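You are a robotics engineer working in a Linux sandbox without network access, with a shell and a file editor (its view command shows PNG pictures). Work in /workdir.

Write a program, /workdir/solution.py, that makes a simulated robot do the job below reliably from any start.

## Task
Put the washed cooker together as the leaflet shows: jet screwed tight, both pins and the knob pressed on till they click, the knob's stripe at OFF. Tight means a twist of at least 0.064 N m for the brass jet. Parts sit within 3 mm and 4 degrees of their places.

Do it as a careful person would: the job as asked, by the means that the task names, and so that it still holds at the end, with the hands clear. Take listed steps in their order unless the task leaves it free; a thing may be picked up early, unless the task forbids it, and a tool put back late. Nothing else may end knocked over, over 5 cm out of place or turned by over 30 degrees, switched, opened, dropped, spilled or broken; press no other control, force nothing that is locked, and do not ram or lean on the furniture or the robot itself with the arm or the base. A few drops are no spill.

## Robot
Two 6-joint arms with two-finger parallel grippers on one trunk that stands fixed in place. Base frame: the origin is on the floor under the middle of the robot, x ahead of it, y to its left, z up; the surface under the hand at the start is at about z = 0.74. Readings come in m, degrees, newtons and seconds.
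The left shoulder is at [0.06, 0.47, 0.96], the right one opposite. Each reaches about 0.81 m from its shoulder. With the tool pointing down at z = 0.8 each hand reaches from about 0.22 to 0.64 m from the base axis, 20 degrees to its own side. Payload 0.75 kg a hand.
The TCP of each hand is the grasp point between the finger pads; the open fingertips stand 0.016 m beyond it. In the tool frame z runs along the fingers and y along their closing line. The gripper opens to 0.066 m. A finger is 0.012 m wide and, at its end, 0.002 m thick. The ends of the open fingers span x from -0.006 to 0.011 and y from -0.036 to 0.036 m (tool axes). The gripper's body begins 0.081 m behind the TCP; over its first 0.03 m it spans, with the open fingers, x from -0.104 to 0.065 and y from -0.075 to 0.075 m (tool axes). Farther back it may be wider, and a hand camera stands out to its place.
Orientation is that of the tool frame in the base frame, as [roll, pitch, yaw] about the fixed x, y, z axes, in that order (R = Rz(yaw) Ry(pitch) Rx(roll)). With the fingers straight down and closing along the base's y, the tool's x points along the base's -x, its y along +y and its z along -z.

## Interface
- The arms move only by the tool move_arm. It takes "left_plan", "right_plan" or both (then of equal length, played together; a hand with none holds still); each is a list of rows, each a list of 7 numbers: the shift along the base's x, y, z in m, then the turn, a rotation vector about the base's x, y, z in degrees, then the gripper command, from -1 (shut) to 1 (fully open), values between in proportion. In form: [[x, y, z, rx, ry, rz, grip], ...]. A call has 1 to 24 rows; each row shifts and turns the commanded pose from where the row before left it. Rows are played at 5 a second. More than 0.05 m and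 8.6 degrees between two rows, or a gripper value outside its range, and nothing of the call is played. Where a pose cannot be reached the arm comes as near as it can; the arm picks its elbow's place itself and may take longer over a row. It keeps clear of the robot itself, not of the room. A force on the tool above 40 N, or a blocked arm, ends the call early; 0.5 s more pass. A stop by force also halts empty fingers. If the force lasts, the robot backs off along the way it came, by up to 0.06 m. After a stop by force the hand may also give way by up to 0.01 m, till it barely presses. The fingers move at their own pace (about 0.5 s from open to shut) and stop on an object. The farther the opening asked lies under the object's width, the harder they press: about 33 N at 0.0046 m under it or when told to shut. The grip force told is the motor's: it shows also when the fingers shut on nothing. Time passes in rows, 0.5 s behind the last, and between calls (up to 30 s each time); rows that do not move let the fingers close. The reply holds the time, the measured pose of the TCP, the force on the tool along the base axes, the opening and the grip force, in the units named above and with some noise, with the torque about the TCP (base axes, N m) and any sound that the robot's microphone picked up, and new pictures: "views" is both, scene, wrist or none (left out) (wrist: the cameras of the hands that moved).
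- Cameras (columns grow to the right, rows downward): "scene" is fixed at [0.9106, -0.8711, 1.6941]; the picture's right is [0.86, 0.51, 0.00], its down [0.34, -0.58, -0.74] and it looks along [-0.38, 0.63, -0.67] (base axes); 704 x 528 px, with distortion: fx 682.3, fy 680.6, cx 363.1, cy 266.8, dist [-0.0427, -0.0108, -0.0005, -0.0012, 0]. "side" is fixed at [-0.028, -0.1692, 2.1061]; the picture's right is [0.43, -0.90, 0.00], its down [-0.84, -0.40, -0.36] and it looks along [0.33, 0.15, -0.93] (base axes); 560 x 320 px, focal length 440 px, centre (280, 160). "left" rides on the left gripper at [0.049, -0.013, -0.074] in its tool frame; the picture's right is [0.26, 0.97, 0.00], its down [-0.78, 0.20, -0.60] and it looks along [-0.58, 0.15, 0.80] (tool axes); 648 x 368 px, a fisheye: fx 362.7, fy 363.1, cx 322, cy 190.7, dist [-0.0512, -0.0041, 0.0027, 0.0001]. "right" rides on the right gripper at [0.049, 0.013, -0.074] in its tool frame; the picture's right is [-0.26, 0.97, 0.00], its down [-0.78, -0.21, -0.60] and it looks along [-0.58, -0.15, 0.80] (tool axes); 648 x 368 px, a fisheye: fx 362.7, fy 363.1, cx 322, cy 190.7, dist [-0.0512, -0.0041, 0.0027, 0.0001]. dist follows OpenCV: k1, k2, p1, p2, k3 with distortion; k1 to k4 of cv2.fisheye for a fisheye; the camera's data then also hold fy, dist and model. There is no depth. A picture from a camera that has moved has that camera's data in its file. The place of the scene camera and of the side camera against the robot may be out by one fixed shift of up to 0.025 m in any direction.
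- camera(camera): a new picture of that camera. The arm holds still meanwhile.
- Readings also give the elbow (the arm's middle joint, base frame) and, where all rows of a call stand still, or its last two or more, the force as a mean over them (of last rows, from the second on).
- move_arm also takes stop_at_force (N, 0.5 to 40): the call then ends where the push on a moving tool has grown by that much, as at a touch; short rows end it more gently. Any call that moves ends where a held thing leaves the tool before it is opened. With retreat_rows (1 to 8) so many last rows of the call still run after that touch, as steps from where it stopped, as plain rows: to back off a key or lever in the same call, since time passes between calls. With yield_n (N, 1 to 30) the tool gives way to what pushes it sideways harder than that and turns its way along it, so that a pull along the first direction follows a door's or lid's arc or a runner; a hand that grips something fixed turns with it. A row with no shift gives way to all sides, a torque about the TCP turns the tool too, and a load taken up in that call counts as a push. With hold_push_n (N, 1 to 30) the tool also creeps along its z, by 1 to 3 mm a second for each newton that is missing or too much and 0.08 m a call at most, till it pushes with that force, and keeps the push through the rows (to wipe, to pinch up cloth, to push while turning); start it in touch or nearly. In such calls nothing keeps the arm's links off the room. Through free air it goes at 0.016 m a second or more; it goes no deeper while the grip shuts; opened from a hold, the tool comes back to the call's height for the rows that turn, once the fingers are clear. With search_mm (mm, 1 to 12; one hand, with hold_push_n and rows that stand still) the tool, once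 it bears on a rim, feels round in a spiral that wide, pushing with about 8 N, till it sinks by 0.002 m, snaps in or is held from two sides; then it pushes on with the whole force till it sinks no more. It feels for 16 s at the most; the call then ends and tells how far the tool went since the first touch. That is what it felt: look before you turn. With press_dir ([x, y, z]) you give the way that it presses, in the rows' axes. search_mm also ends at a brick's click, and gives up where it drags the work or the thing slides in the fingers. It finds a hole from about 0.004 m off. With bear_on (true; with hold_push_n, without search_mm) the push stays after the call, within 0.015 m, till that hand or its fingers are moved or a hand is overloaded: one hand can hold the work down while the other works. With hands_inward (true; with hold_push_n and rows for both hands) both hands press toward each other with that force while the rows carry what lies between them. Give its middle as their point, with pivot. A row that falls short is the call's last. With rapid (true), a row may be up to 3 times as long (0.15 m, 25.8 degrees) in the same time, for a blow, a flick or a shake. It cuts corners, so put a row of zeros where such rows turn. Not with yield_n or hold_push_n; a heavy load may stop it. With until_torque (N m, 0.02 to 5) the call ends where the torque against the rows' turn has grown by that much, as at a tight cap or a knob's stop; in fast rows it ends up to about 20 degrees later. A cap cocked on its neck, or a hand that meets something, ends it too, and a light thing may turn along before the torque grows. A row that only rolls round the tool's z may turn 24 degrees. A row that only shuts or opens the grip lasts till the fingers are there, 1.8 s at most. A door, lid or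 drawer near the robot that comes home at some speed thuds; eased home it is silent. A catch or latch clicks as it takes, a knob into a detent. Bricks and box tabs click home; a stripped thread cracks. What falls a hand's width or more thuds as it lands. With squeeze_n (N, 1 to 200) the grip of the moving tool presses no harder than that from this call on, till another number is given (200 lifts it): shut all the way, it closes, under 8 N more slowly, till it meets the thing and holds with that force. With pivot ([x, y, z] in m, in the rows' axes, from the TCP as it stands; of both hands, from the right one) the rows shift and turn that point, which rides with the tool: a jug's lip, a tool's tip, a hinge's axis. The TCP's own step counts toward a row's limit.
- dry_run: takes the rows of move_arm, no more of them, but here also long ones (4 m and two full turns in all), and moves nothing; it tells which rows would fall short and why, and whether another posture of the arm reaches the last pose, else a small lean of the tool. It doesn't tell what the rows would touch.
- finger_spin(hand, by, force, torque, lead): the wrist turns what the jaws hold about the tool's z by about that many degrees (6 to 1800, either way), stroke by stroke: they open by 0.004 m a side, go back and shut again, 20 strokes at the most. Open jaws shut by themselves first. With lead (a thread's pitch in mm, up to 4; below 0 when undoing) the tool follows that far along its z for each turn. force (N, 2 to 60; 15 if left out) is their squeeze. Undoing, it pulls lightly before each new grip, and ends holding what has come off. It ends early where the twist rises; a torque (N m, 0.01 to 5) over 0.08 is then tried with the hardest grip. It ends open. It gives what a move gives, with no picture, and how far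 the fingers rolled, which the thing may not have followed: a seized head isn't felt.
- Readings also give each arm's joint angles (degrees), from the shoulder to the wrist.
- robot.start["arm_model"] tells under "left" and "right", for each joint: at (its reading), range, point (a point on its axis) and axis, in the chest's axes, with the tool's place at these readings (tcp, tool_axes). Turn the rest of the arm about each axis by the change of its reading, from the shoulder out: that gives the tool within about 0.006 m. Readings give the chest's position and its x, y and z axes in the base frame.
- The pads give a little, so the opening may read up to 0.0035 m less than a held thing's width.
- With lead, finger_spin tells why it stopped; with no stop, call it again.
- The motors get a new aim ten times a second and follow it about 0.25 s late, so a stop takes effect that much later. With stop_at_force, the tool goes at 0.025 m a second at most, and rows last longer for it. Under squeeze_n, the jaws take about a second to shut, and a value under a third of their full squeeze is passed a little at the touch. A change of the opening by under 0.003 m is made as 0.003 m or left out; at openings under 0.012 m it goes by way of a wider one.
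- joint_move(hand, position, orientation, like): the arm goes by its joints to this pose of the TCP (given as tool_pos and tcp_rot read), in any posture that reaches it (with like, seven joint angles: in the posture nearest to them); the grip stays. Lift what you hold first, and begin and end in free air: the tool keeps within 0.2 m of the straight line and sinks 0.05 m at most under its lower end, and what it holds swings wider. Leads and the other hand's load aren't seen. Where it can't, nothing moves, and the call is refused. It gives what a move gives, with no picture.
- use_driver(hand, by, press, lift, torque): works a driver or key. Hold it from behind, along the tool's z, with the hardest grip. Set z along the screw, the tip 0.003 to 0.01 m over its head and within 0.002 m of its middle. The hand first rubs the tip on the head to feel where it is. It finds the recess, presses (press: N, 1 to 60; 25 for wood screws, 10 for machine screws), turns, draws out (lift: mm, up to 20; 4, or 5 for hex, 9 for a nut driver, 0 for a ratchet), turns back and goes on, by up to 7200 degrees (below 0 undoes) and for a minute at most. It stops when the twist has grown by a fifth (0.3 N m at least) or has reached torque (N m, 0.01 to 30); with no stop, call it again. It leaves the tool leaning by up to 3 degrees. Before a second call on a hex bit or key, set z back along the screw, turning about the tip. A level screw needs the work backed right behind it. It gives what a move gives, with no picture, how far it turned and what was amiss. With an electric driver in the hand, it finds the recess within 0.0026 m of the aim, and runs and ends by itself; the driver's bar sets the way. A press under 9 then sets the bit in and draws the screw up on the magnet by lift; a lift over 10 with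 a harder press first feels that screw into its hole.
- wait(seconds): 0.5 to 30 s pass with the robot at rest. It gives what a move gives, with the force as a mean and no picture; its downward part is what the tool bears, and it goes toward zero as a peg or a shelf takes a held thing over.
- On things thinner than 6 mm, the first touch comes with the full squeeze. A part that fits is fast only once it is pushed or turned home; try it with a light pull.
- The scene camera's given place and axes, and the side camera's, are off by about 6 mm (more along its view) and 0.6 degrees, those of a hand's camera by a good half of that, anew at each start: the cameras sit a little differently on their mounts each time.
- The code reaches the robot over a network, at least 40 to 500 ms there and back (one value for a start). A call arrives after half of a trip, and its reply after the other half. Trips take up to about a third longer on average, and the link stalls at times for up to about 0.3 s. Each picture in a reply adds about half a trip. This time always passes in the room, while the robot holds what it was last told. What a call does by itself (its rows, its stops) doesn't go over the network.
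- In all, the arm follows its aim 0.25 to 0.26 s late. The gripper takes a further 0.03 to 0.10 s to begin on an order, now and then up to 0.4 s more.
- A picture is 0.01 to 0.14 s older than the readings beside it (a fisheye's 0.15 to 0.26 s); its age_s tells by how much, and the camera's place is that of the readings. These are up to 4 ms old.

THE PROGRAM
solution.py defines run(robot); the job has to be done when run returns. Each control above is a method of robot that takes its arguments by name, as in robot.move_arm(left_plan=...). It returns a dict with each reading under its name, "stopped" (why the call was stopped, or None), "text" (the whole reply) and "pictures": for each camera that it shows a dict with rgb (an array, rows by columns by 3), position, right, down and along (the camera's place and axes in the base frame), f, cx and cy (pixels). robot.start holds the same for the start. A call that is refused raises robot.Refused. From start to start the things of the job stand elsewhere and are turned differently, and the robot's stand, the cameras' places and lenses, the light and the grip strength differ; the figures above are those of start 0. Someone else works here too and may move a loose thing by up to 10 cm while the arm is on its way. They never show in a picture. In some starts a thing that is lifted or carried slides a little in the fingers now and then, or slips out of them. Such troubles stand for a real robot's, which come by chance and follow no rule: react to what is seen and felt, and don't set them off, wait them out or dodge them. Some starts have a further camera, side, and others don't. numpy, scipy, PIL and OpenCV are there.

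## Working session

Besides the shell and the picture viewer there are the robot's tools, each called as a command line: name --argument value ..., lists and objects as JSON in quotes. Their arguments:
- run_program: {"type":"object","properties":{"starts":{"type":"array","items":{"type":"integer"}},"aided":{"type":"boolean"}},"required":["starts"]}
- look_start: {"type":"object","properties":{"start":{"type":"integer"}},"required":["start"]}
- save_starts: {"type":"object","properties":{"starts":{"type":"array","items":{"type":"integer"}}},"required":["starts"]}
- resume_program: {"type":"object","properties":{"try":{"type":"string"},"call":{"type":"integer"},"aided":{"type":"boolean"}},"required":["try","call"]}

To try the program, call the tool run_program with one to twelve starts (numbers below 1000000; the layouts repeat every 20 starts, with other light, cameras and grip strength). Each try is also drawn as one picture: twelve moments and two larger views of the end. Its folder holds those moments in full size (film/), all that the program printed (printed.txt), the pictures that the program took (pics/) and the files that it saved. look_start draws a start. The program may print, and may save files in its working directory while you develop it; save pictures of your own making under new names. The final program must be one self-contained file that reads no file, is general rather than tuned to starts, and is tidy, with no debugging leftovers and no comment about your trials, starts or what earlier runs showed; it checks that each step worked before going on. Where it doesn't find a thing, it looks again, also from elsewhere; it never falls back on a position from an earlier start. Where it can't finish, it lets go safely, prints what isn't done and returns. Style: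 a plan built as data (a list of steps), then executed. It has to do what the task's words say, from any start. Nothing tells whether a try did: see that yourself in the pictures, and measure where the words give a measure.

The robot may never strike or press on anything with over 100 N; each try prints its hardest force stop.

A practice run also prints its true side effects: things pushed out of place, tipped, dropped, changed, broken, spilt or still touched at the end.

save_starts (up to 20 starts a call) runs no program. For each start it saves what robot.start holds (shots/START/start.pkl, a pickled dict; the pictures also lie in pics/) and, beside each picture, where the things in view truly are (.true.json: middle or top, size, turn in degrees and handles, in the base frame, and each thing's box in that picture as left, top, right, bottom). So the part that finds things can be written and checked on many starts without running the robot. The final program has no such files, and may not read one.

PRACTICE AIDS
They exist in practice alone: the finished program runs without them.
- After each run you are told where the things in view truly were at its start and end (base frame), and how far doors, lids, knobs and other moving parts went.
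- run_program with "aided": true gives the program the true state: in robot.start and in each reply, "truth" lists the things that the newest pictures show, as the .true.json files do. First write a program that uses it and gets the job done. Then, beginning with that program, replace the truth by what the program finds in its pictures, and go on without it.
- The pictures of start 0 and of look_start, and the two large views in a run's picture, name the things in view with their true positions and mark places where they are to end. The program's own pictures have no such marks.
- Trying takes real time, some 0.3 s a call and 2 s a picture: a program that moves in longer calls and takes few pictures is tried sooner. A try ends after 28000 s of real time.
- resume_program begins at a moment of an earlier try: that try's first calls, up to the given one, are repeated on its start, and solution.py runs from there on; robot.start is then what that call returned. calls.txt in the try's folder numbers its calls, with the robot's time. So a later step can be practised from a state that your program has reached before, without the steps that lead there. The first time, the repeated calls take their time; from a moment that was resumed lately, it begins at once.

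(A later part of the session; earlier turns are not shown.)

```bash
cd /workdir; grep -n "STEP\|END" runs/034_start2/log.txt; grep "stroke" runs/034_start2/log.txt | tail -12 | cut -c1-260; sed -n '/STEP tube/,$p' runs/034_start2/log.txt | cut -c1-200
```

```text
14:[86] STEP jet 165s
28:[125] STEP jetT 234s
102:[787] STEP tube 1222s
115:[831] STEP sensor 1284s
133:[880] STEP spark 1368s
154:[932] STEP sensorS 1459s
161:[965] STEP sparkS 1503s
167:[991] STEP head 1532s
180:[1029] STEP crown 1590s
193:[1068] STEP cap 1658s
218:[1140] STEP ring 1904s
231:[1183] STEP collar 1980s
250:[1241] STEP knob 2169s
283:[1316] STEP supp 2355s
297:[1363] END 2469s
[678]   stroke 10 False [14.3 22.1 14.  22.1 14.  22.1 14.  14.3 14.3] T [-1 11  6 13 -4  8 -3 11 10] turned 0.0 T-seat [0.3 0.  0. ] yaw -131 Ttilt 0
[688]   stroke 10 False [14.3 22.1 13.4 22.4 14.  22.1 14.  14.3 14.3] T [-15  12   8  15  -1  11   0  19  13] turned 0.0 T-seat [0.3 0.  0. ] yaw -131 Ttilt 0
[698]   stroke 10 False [14.3 22.1 13.4 22.4 14.  22.1 14.  14.3 14.3] T [ 1 10 14  9 11  6  9 15 11] turned 0.0 T-seat [0.3 0.  0. ] yaw -131 Ttilt 0
[708]   stroke 10 False [14.3 22.1 14.  22.1 14.  22.1 14.  14.3 14. ] T [-9 10 11  9 -1  7 13 20 14] turned 0.0 T-seat [0.3 0.  0. ] yaw -131 Ttilt 0
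[718]   stroke 10 False [14.3 22.1 13.4 22.4 14.  22.1 14.  14.3 14.3] T [-6 13 14  6 -1  8 -1 14 13] turned 0.0 T-seat [0.3 0.  0. ] yaw -131 Ttilt 0
[728]   stroke 10 False [14.3 22.4 13.4 22.4 14.  22.1 14.  14.3 14.3] T [-12  11   7  10  -7  13  -4  16  12] turned 0.0 T-seat [0.3 0.  0. ] yaw -131 Ttilt 0
[738]   stroke 10 False [14.3 22.4 14.  22.1 14.  22.1 14.  12.9 12.9] T [-11   7  11  10   7   6  14  12  24] turned 0.0 T-seat [0.3 0.  0. ] yaw -131 Ttilt 0
[748]   stroke 10 False [14.3 22.1 13.4 22.4 14.  22.1 14.  14.3 14.3] T [-17  16  10   9  13  12   6  18  12] turned 0.0 T-seat [0.3 0.  0. ] yaw -131 Ttilt 0
[758]   stroke 10 False [14.3 22.1 14.  22.1 14.  22.1 14.  14.3 14. ] T [-9 12  7 11  8 10  5 17 13] turned 0.0 T-seat [0.3 0.  0. ] yaw -131 Ttilt 0
[768]   stroke 10 False [14.3 22.4 14.  22.1 14.3 22.1 14.  14.3 14. ] T [ 1 14 10 10  9 11  8 15 10] turned 0.0 T-seat [0.3 0.  0. ] yaw -131 Ttilt 0
[771]   stroke 10 True [12.9 13.7] T [-15  21] turned 0.0 T-seat [0.3 0.  0. ] yaw -131 Ttilt 0
[778]   stroke 22 True [14.  21.8 12.9 13.2 13.4 13.7] T [-13  14  11  33  23  21] turned 0.0 T-seat [0.3 0.  0. ] yaw -131 Ttilt 0
[787] STEP tube 1222s
[790]   found right [ 519.4 -480.4  742.8] T-err [-1.3 -0.5 -1.2] Ttilt 0 looks 1
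[790]   pick lean 0 azimuth 0 radial -1 facing 48 radial 48
[795]   settle 4 [-1.  -0.2 -0.5 -0.1  0.2 -0.3]
[801]   sink [-0.2  0.1 -0.1  0.1 -0.4  0.3] F [0.5, 0.4, 2.2] 109/0.57 204/0.61
[808]   held [ 0.2 -0.4 -0.1  0.2 -0.1 -0. ] 156/0.72 1 open 23.8 T-err [-1.2 -1.1 -0.5] Ttilt 0
[811]   held [ 0.2  0.  -0.2  0.3 -0.2 -0. ] 147/0.68 1 open 23.8 T-err [0.3 0.1 0.7] Ttilt 0
[811]   see_cooker True [0.1 0.1 0.  0.  0.  0. ] 225/0.71
[813]   settle 2 [ 0.1  0.4  0.2 -0.   0.3  0.3]
[822]   sink [-0.  -0.2  0.1  0.4 -0.2  0.2] F [1.8, 1.1, 7.0] T-seat [-0.7 -1.  -0.1] yaw 49 Ttilt 1
[822]   before let go [-0.3 -0.1  0.1] push 0.0
[825]   left T-seat [-0.7 -1.  -0.1] yaw 49 Ttilt 1 -> T-seat [-0.7  0.  -0.1] yaw 49 Ttilt 0
[831]   inspect [ 0.1 -0.1 -0.1] [-0.2 -0.3 -0. ] 265/0.86 cooker 286/0.72 278/0. | T-seat [-0.7  0.  -0.1] yaw 49 Ttilt 0
[831] STEP sensor 1284s
[835]   find_cooker left [ 0.2 -0.2  0.   0.   0.   0. ]
[838]   found left [289.4 183.2 748.8] T-err [-0.6 -1.1 -0.2] Ttilt 0 looks 1
[838]   pick lean 24 azimuth -12 radial -51 facing -60 radial -59
[841]   settle 2 [ 0.1 -0.2 -0.5 -0.1 -0.1 -0. ]
[849]   sink [-0.4  1.5 -0.7  0.3  0.   0.4] F [-1.8, 4.9, 2.5] 61/0.75 101/0.75
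[856]   held [-0.8  0.8 -0.6 -0.2  0.   0.1] 69/0.69 1 open 7.6 T-err [ 0.5 -0.6  0.3] Ttilt 0
[859]   held [ 0.  -0.   0.  -0.1  0.   0. ] 62/0.61 34/0.38 37/0.39 21 open 7.6 T-err [ 0.4 -0.4  0.5] Ttilt 1
[859]   see_cooker True [-0.5 -0.1  0.   0.   0.  -0.2] 396/0.70
[863]   settle 4 [ 0.  -0.2 -0.2 -0.1 -0.1  0. ]
[865]     push -4.0 [0.1 0.5 3.7] rot [-0.  -0.1  0.2] F [-2.7, 5.2, 4.3] T-seat [-0.7  1.   3.5] yaw 133 Ttilt 4
[865]   dab at [-0.3  0.   7. ] -> [ 0.4  0.5 -3.3] T-seat [-0.7  1.   3.5] yaw 133 Ttilt 4
[867]     push -6.0 [0.2 0.5 2.1] rot [ 0.3 -0.2  0.2] F [-0.5, 0.6, 7.9] T-seat [-0.7  1.   1.5] yaw 133 Ttilt 4
[868]    HEARD snap
[868]     push -9.0 [ 0.5  0.5 -0.4] rot [ 0.2 -0.2  0.2] F [5.4, -8.7, 10.9] T-seat [-0.7  0.  -0.5] yaw 133 Ttilt 4
[868]   before let go [ 0.5  0.5 -0.4] push -9.0
[871]   left T-seat [-0.7  0.  -0.5] yaw 133 Ttilt 4 -> T-seat [-0.7  0.  -0.5] yaw 133 Ttilt 4
[880]   inspect [ 0.2 -0.   0.5] [-2.9 -2.3  0. ] 139/0.80 cooker 300/0.74 326/0. | T-seat [-0.7  0.  -0.5] yaw 133 Ttilt 4
[880] STEP spark 1368s
[883]   found left [290.  145.  748.8] T-err [-1.3 -0.8 -0.2] Ttilt 0 looks 1
[883]   pick lean 9 azimuth -60 radial -55 facing -60 radial -55
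[886]   settle 2 [-0.1 -0.2 -0.  -0.1  0.2  0.1]
[894]   sink [ 0.1 -0.   1.  -0.  -0.1  0.2] F [1.2, 0.0, 3.3] 56/0.73 102/0.76
[901]   held [-0.1  0.4 -0.1 -0.2 -0.   0. ] 60/0.58 31/0.37 29/0.33 21 open 9.0 T-err [-1.1 -1.3  0.6] Ttilt 0
[904]   held [-0.2  0.   0.  -0.  -0.1  0. ] 57/0.56 21/0.25 23/0.26 21 open 9.0 T-err [ 0.4 -0.5 -0.1] Ttilt 0
[904]   see_cooker True [-0.2  0.   0.   0.   0.   0.2] 173/0.68
[907]   settle 3 [-0.2 -0.2 -0.1 -0.  -0.   0. ]
[909]     push -4.0 [-0.2  0.   5.4] rot [ 0.1 -0.2 -0. ] F [-1.3, 3.4, 8.0] T-seat [-0.7  0.   5.5] yaw 179 Ttilt 2
[909]   dab at [-0.2  0.   7. ] -> [ 0.   0.  -1.6] T-seat [-0.7  0.   5.5] yaw 179 Ttilt 2
[914]   held [-0.9  0.1  0.1 -0.1 -2.6  0. ] 56/0.56 27/0.32 24/0.28 21 open 9.0 T-err [ 0.4 -1.2  0.3] Ttilt 1
[914]   see_cooker True [-0. -0.  0.  0.  0.  0.] 190/0.70
[916]   settle 2 [ 0.6 -0.2  0.6  0.1 -0.3  0.1]
[918]     push -4.0 [1.2 0.2 3.5] rot [ 0.1 -0.4  0.2] F [4.8, -7.4, 11.0] T-seat [ 0.3 -1.   3.5] yaw 179 Ttilt 2
[918]   dab at [0.5 0.  7. ] -> [ 0.7  0.2 -3.5] T-seat [ 0.3 -1.   3.5] yaw 179 Ttilt 2
[920]    HEARD snap
[920]     push -6.0 [1.1 0.3 0.6] rot [ 0.1 -0.4  0.2] F [0.6, -1.5, 9.3] T-seat [ 0.3 -1.   0.5] yaw 179 Ttilt 2
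[920]   before let go [1.1 0.3 0.6] push -6.0
[923]   left T-seat [ 0.3 -1.   0.5] yaw 179 Ttilt 2 -> T-seat [ 0.3 -1.   0.5] yaw 179 Ttilt 2
[932]   inspect [0.1 1.  0.2] [3.7 1.  0. ] 119/0.65 cooker 366/0.71 322/0. | T-seat [ 0.3 -1.   0.5] yaw 179 Ttilt 2
[932] STEP sensorS 1459s
[936]   find_cooker right [ 0.6 -0.6  0.   0.   0.  -0.1]
[939]   see_cooker True [-0.5  0.5  0.   0.   0.  -0.1] 289/0.76
[943]   settle 4 [-0.4  0.2  0.3 -0.2 -0.  -0.2]
[950]   sink [-0.1 -0.3  0.5  0.3 -0.3  0.2] F [1.7, 1.7, 3.4] 289/0.76
[956]   left T-seat [ 0.3  0.  -0.5] yaw 133 Ttilt 1 -> T-seat [ 0.3  0.  -0.5] yaw 133 Ttilt 1
[965]   inspect [ 0.2 -0.6  0. ] [-1.6 -0.2  0. ] 115/0.72 cooker 356/0.75 405/0. | T-seat [ 0.3  0.  -0.5] yaw 133 Ttilt 1
[965] STEP sparkS 1503s
[968]   see_cooker True [0.3 0.1 0.  0.  0.  0.2] 413/0.75
[969]   settle 1 [ 0.5 -0.1 -0.7  0.1  0.   0.1]
[976]   sink [-0.   0.4  1.4  0.4 -0.2 -0.2] F [0.6, 1.3, 2.8] 413/0.75
[982]   left T-seat [0.3 0.  0.5] yaw 179 Ttilt 1 -> T-seat [0.3 0.  0.5] yaw 179 Ttilt 1
[991]   inspect [-0.1  0.6  0.2] [1.5 0.1 0. ] 131/0.72 cooker 369/0.74 322/0. | T-seat [0.3 0.  0.5] yaw 179 Ttilt 1
[991] STEP head 1532s
[994]   found right [ 297.9 -294.1  743.8] T-err [-1.8  0.1 -0.2] Ttilt 0 looks 1
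[994]   pick lean 0 azimuth 36 radial 36 facing 48 radial 48
[997]   settle 2 [ 0.  -0.1 -0.1 -0.1  0.1 -0.1]
[1002]   sink [ 0.2  0.2  0.3  0.2 -0.2 -0. ] F [0.8, 0.1, 2.4] 213/0.65 453/0.71
[1009]   held [ 0.1 -0.1 -0.1  0.2 -0.3 -0. ] 191/0.65 1 open 46.5 T-err [-1.5  0.4  0.4] Ttilt 0
[1012]   held [ 0.1 -0.1  0.1  0.1  0.4 -0. ] 171/0.59 66/0.22 110/0.37 21 open 46.5 T-err [-0.9 -0.1  1.5] Ttilt 1
[1012]   see_cooker True [-0.6  0.1  0.   0.   0.   0. ] 173/0.72
[1014]   settle 2 [ 0.4 -0.4 -0.2  0.1  0.1  0.2]
[1020]   sink [-0.   0.5  1.3  0.5 -0.2 -0.5] F [1.2, 0.9, 5.4] T-seat [0.3 0.  0.1] yaw 13 Ttilt 0
[1020]   before let go [0.2 0.5 1.3] push 0.0
[1023]   left T-seat [0.3 0.  0.1] yaw 13 Ttilt 0 -> T-seat [0.3 0.  0.1] yaw 13 Ttilt 0
[1029]   inspect [ 0.1  0.6 -0.1] [ 0.3 -0.3 -0. ] 464/0.77 cooker 295/0.71 245/0. | T-seat [0.3 0.  0.1] yaw 13 Ttilt 0
[1029] STEP crown 1590s
[1032]   found right [ 300.1 -396.2  742.8] T-err [-0.3 -0.  -1.2] Ttilt 0 looks 1
[1032]   pick lean 0 azimuth 0 radial 17 facing 48 radial 48
[1035]   settle 2 [ 0.3 -0.2 -0.1 -0.1 -0.2 -0. ]
[1041]   sink [-0.4 -0.1  0.2  0.1 -0.2  0.1] F [1.5, -0.4, 2.9] 240/0.82 522/0.86
[1048]   held [ 0.  -0.3 -0.1  0.2 -1.  -0. ] 233/0.85 1 open 57.4 T-err [-1.6 -0.  -0.5] Ttilt 0
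[1051]   held [ 0.1 -0.1 -0.  -0.4 -0.1 -0. ] 218/0.80 1 open 57.4 T-err [-0.2 -0.1  1.2] Ttilt 1
[1051]   see_cooker True [0.1 0.  0.  0.  0.  0.3] 369/0.70
[1054]   settle 3 [ 0.7  0.3 -0.3  0.2 -0.2  0.1]
[1059]   sink [ 0.7  0.1  0.3  0.3 -0.2 -0. ] F [7.1, 6.4, 8.7] T-seat [0.3 0.  0.2] yaw 49 Ttilt 0
[1059]   before let go [ 0.3 -0.4  0.2] push 0.0
[1062]   left T-seat [0.3 0.  0.2] yaw 49 Ttilt 0 -> T-seat [0.3 0.  0.2] yaw 49 Ttilt 0
[1068]   inspect [ 0.3  0.4 -0.8] [-0.2 -0.   0. ] 460/0.82 cooker 472/0.70 438/0. | T-seat [0.3 0.  0.2] yaw 49 Ttilt 0
[1068] STEP cap 1658s
[1071]   found right [ 354.1 -481.1  743.2] T-err [-3.7  0.4 -0.8] Ttilt 0 looks 1
[1071]   pick lean 0 azimuth -60 radial -2 facing 48 radial 48
[1074]   settle 2 [-0.1 -0.4  0.5 -0.2 -0.2 -0.1]
[1080]   sink [-0.4 -0.3  0.4  0.  -0.4 -0.2] F [-0.2, -0.3, 2.5] 122/0.72 212/0.62
[1087]   held [-0.1 -0.2 -0.2 -0.1  0.5  0. ] 108/0.67 1 open 57.4 T-err [-4.2  0.7 -0.2] Ttilt 0
[1090]   held [ 0.2  0.1 -0.  -0.1  0.3  0. ] 98/0.61 84/0.51 85/0.51 21 open 57.4 T-err [ 0.4 -0.5  1.4] Ttilt 1
[1090]   see_cooker True [ 0.2 -0.1  0.   0.   0.  -0.2] 237/0.73
[1093]   settle 3 [-0.5 -0.6 -0.5 -0.2  0.1 -0. ]
[1096]   sink [ 1.2  1.1  3.2  0.2 -0.4  0.1] F [2.7, 3.9, 11.8] T-seat [1.3 1.  1.5] yaw 110 Ttilt 1
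[1101]   held [ 0.1  0.  -0.  -0.1  0.3  0. ] 99/0.61 75/0.46 72/0.44 21 open 57.4 T-err [-0.2 -0.2  1.1] Ttilt 1
[1101]   see_cooker True [-0.5 -1.   0.   0.   0.  -0.2] 259/0.70
[1104]   settle 3 [-0.3  0.  -0.3  0.2 -0.2 -0. ]
[1107]   sink [ 0.7  1.   3.2  0.5 -0.6  0.4] F [3.4, 4.5, 11.2] T-seat [-0.7 -1.   1.5] yaw 110 Ttilt 2
[1112]   held [ 0.1 -0.  -0.1 -0.1  0.1  0. ] 99/0.62 67/0.42 87/0.53 21 open 57.7 T-err [0.6 0.9 1.6] Ttilt 1
[1112]   see_cooker True [0.4 0.8 0.  0.  0.  0.4] 183/0.55
[1115]   settle 3 [ 0.1 -0.4 -0.1 -0.2  0.1  0.1]
[1118]   sink [ 0.7  0.4  3.   0.3 -0.3  0.1] F [0.8, -0.4, 6.1] T-seat [1.3 0.  1.5] yaw 110 Ttilt 2
[1123]   held [-0.1  0.  -0.1 -0.  -0.3  0. ] 100/0.62 83/0.51 59/0.36 21 open 57.7 T-err [-0.4  0.1  1.6] Ttilt 2
[1123]   see_cooker True [0.2 0.3 0.  0.  0.  0.2] 188/0.52
[1128]   settle 5 [-0.2 -0.8 -0.9 -0.2  0.1 -0.2]
[1131]   sink [ 1.2  1.1  2.1  0.3 -0.2  0.2] F [5.5, 5.9, 9.8] T-seat [0.3 1.  0.5] yaw 110 Ttilt 2
[1131]   before let go [1.4 1.1 2.1] push 0.0
[1134]   left T-seat [0.3 1.  0.5] yaw 110 Ttilt 2 -> T-seat [0.3 1.  0.5] yaw 110 Ttilt 0
[1140]   inspect [0.4 0.5 0.8] [ 0.7 -0.1 -0. ] 245/0.71 cooker 261/0.60 239/0. | T-seat [0.3 1.  0.5] yaw 110 Ttilt 0
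[1140] STEP ring 1904s
[1143]   found right [ 469.9 -342.4  742.2] T-err [-3.8 -1.  -1.8] Ttilt 0 looks 1
[1143]   pick lean 0 azimuth 48 radial 17 facing 49 radial 48
[1147]   settle 3 [ 0.4  0.4  0.4 -0.2 -0.   0.1]
[1153]   sink [-0.8 -0.  -0.3 -0.   0.  -0.1] F [-0.1, -0.1, 2.6] 74/0.63 224/0.62
[1160]   held [-2.5  0.4  0.2 -0.5 -0.2 -0.7] 58/0.74 1 open 1.1 T-err [-3.8 -1.1  2. ] Ttilt 1
[1163]   held [-0.2  0.1 -0.1  0.1 -0.  -0. ] 55/0.70 1 open 1.1 T-err [-0.7 -0.1  2. ] Ttilt 0
[1163]   see_cooker True [-0.3  0.5  0.   0.   0.   0.3] 309/0.65
[1165]   settle 2 [ 0.1 -0.3 -0.4 -0.  -0.  -0.1]
[1174]   sink [ 0.3 -0.5  1.6  0.2 -0.5 -0.2] F [2.0, 0.4, 7.7] T-seat [-0.7  0.   0.5] yaw 4 Ttilt 1
[1174]   before let go [-0.7 -0.6  2. ] push 0.0
[1177]   left T-seat [-0.7  0.   0.5] yaw 4 Ttilt 1 -> T-seat [-0.7 -1.   0.5] yaw 4 Ttilt 0
[1183]   inspect [-0.7 -0.5 -0.8] [-0.7 -0.8 -0. ] 270/0.67 cooker 472/0.71 451/0. | T-seat [-0.7 -1.   0.5] yaw 4 Ttilt 0
[1183] STEP collar 1980s
[1187]   find_cooker left [ 1.   0.5  0.   0.   0.  -0.1]
[1190]   found left [287.3 326.2 743.4] T-err [-2.3 -1.9 -0.6] Ttilt 0 looks 1
[1190]   relay None limit 55.436134510215226 26s
[1190]   pick lean 27 azimuth -84 radial -32 facing -72 radial -68
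[1195]   settle 4 [-0.2  0.4  0.3  0.1  0.2  0. ]
[1200]   sink [-1.3 -0.1  0.1 -0.1  0.1  0.4] F [0.2, 1.1, 3.0] 194/0.87 364/0.82
[1207]   held [-0.5  0.3  0.1 -0.  -0.1  0. ] 178/0.80 1 open 48.4 T-err [-2.8 -0.7  0. ] Ttilt 0
[1210]   held [ 0.   0.   0.2  0.   0.2 -0. ] 192/0.86 1 open 48.4 T-err [ 0.1 -0.9  0.3] Ttilt 0
[1210]   see_cooker True [-0.7 -0.3  0.   0.   0.   0.5] 210/0.57
[1212]   settle 2 [-0.   0.7 -1.2  0.2 -0.   0.1]
[1219]   sink [ 0.3 -0.9  4.  -0.4 -0.1 -0.1] F [-0.9, 4.2, 9.5] T-seat [ 0.3 -0.7  2.5] yaw 12 Ttilt 3
[1224]   held [ 0.4  0.1 -0.4 -0.3  4.7  0.2] 182/0.82 1 open 48.4 T-err [-0.5  1.2  2.1] Ttilt 4
[1224]   see_cooker True [-0.2  0.2  0.   0.   0.  -0.1] 226/0.56
[1225]   settle 1 [-0.2  0.  -0.4  0.1  0.   0.1]
[1232]   sink [-0.1 -1.3  0.8 -0.4 -0.1 -0.3] F [0.8, -1.9, 6.3] T-seat [-0.7  0.3  0.5] yaw 11 Ttilt 0
[1232]   before let go [-0.1 -0.6  0.8] push 0.0
[1235]   left T-seat [-0.7  0.3  0.5] yaw 11 Ttilt 0 -> T-seat [-0.7  0.3  0.5] yaw 11 Ttilt 0
[1241]   inspect [-0.1 -0.1  0.1] [0.8 0.2 0. ] 320/0.83 cooker 210/0.64 260/0. | T-seat [-0.7  0.3  0.5] yaw 11 Ttilt 0
[1241] STEP knob 2169s
[1244]   found left [288.2 252.  743.8] T-err [ 0.9 -1.1 -0.2] yaw -0 Ttilt 0 looks 1
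[1244]   relay ((np.float64(25.096957615578948), 0, 0, 0), array([-135.,   60.,    0.]), 60, 'right') limit inf 13s
[1244]   pick lean 0 azimuth 1 radial -44 facing 60 radial -68
[1247]   settle 2 [ 0.4 -0.1  0.1 -0.1 -0.1 -0.1]
[1253]   sink [ 0.2 -0.7 -0.4 -0.2 -0.1 -0.1] F [1.4, 0.4, 4.7] 185/0.69 346/0.71
[1260]   held [-0.1  0.4 -0.1  0.1 -0.  -0. ] 119/0.67 1 open 10.9 T-err [ 1.3 -0.3  0.8] yaw 0 Ttilt 0
[1263]   held [ 0.1 -0.1  0.   0.1 -0.   0.1] 110/0.63 85/0.56 71/0.40 21 open 10.9 T-err [ 0.3 -0.2  0.3] yaw -0 Ttilt 0
[1263]   see_cooker True [ 0.9 -1.2  0.   0.   0.   0.5] 189/0.60
[1265]   settle 2 [-0.5  0.1  0.   0.3 -0.1 -0. ]
[1267]   sink [ 0.1 -1.2  0.9 -0.1 -0.3 -0. ] F [2.0, -3.3, 8.8] T-seat [ -4.7 146.3  -8.7] yaw 60 Ttilt 1
[1267]   before let go [-133.8   62.    -8.3] push 0.0
[1270]   left T-seat [ -4.7 146.3  -8.7] yaw 60 Ttilt 1 -> T-seat [ -4.7 146.3  -8.7] yaw 60 Ttilt 0
[1274]   find_cooker right [ 0.5 -0.6  0.   0.   0.  -1. ]
[1277]   found right [299.8  -0.9 811.8] T-err [-0.5  0.2  1.8] yaw -0 Ttilt 0 looks 1
[1277]   pick lean 0 azimuth 60 radial 63 facing 0 radial 53
[1280]   settle 2 [-0.  -0.3 -0.7 -0.  -0.  -0. ]
[1286]   sink [ 0.1 -0.2 -0.   0.5 -0.3 -0.1] F [1.4, 1.5, 2.8] 182/0.67 341/0.70
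[1293]   held [ 0.1 -0.1 -0.   0.3  0.1  0.6] 129/0.71 1 open 10.9 T-err [-0.2 -0.4  2.9] yaw -1 Ttilt 1
[1296]   held [ 0.1 -0.   0.1  0.1 -0.   0.4] 111/0.61 76/0.50 82/0.45 21 open 10.9 T-err [-0.7  0.5  1.5] yaw -1 Ttilt 2
[1296]   see_cooker True [-1.   0.6  0.   0.   0.   0.1] 170/0.75
[1299]   settle 3 [ 0.5  0.2  0.  -0.1  0.1 -0.1]
[1301]     push -4.0 [-0.1  0.8  4.6] rot [ 0.1 -0.   0.1] F [1.1, 1.5, 2.0] T-seat [-0.7  0.3  2.3] yaw 0 Ttilt 1
[1301]   dab at [-0.2 -0.  11. ] -> [ 0.2  0.8 -6.4] T-seat [-0.7  0.3  2.3] yaw 0 Ttilt 1
[1303]     push -6.0 [0.5 0.9 3.1] rot [ 0.  -0.2  0.2] F [-0.5, -0.7, 11.7] T-seat [0.3 0.3 1.3] yaw 0 Ttilt 1
[1304]     push -9.0 [0.6 1.  3. ] rot [ 0.1 -0.2  0.1] F [-0.9, -0.8, 16.4] T-seat [0.3 0.3 1.3] yaw 0 Ttilt 1
[1305]     push -12.0 [0.5 0.9 2.9] rot [ 0.  -0.2  0.2] F [-0.8, -0.9, 18.0] T-seat [0.3 0.3 1.3] yaw 0 Ttilt 1
[1306]     push -15.0 [0.5 0.9 2.8] rot [-0.  -0.2  0.2] F [-2.3, -3.1, 21.1] T-seat [0.3 0.3 1.3] yaw 0 Ttilt 1
[1307]    HEARD snap
[1307]     push -18.0 [0.2 0.8 2. ] rot [ 0.  -0.1  0.2] F [-3.3, -1.6, 20.8] T-seat [-0.7  0.3  0.3] yaw 0 Ttilt 1
[1307]   before let go [0.2 0.8 2. ] push -18.0
[1310]   left T-seat [-0.7  0.3  0.3] yaw 0 Ttilt 1 -> T-seat [-0.7  0.3  0.3] yaw 0 Ttilt 0
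[1316]   inspect [-0.5 -0.1  1.1] [-2.8 -0.8  0.3] 337/0.69 cooker 554/0.68 403/0. | T-seat [-0.7  0.3  0.3] yaw 0 Ttilt 0
[1316] STEP supp 2355s
[1320]   find_cooker left [-0.3  0.8  0.   0.   0.  -0.8]
[1323]   found left [450.4 259.3 743. ] T-err [-1.5  0.3 -1. ] yaw 0 Ttilt 0 looks 1
[1323]   pick lean 18 azimuth -15 radial -28 facing -90 radial -54
[1326]   settle 2 [ 0.1 -0.5 -0.   0.  -0.  -0.1]
[1333]   sink [-0.5  0.4 -0.1 -0.1 -0.1  0.2] F [0.9, -0.7, 2.5] 223/0.70 556/0.69
[1340]   held [-0.6  0.3 -1.   0.1  0.3  0.1] 182/0.79 1 open 5.6 T-err [-1.6  0.2  2.3] yaw 0 Ttilt 1
[1343]   held [ 0.1  0.  -0.3 -0.2  0.3 -0. ] 172/0.73 1 open 5.6 T-err [-0.   0.1  3.5] yaw 0 Ttilt 1
[1343]   see_cooker True [-0.1  0.   0.   0.   0.  -0.1] 321/0.57
[1346]   settle 3 [ 0.1  0.7 -1.   0.3  0.3 -0.1]
[1352]   sink [ 0.3 -1.8  1.6 -0.9 -0.2 -0.7] F [1.6, -1.9, 1.7] T-seat [-0.7 -2.   0.5] yaw 179 Ttilt 0
[1352]   before let go [ 1.7 -1.7  2.3] push 0.0
[1355]   left T-seat [-0.7 -2.   0.5] yaw 179 Ttilt 0 -> T-seat [-0.7 -1.   0.5] yaw 179 Ttilt 0
[1361]   inspect [-0.4 -1.8 -0.4] [ 0.3  0.2 -1.2] 659/0.73 cooker 551/0.69 561/0. | T-seat [-0.7 -1.   0.5] yaw 179 Ttilt 0
[1363] END 2469s
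```

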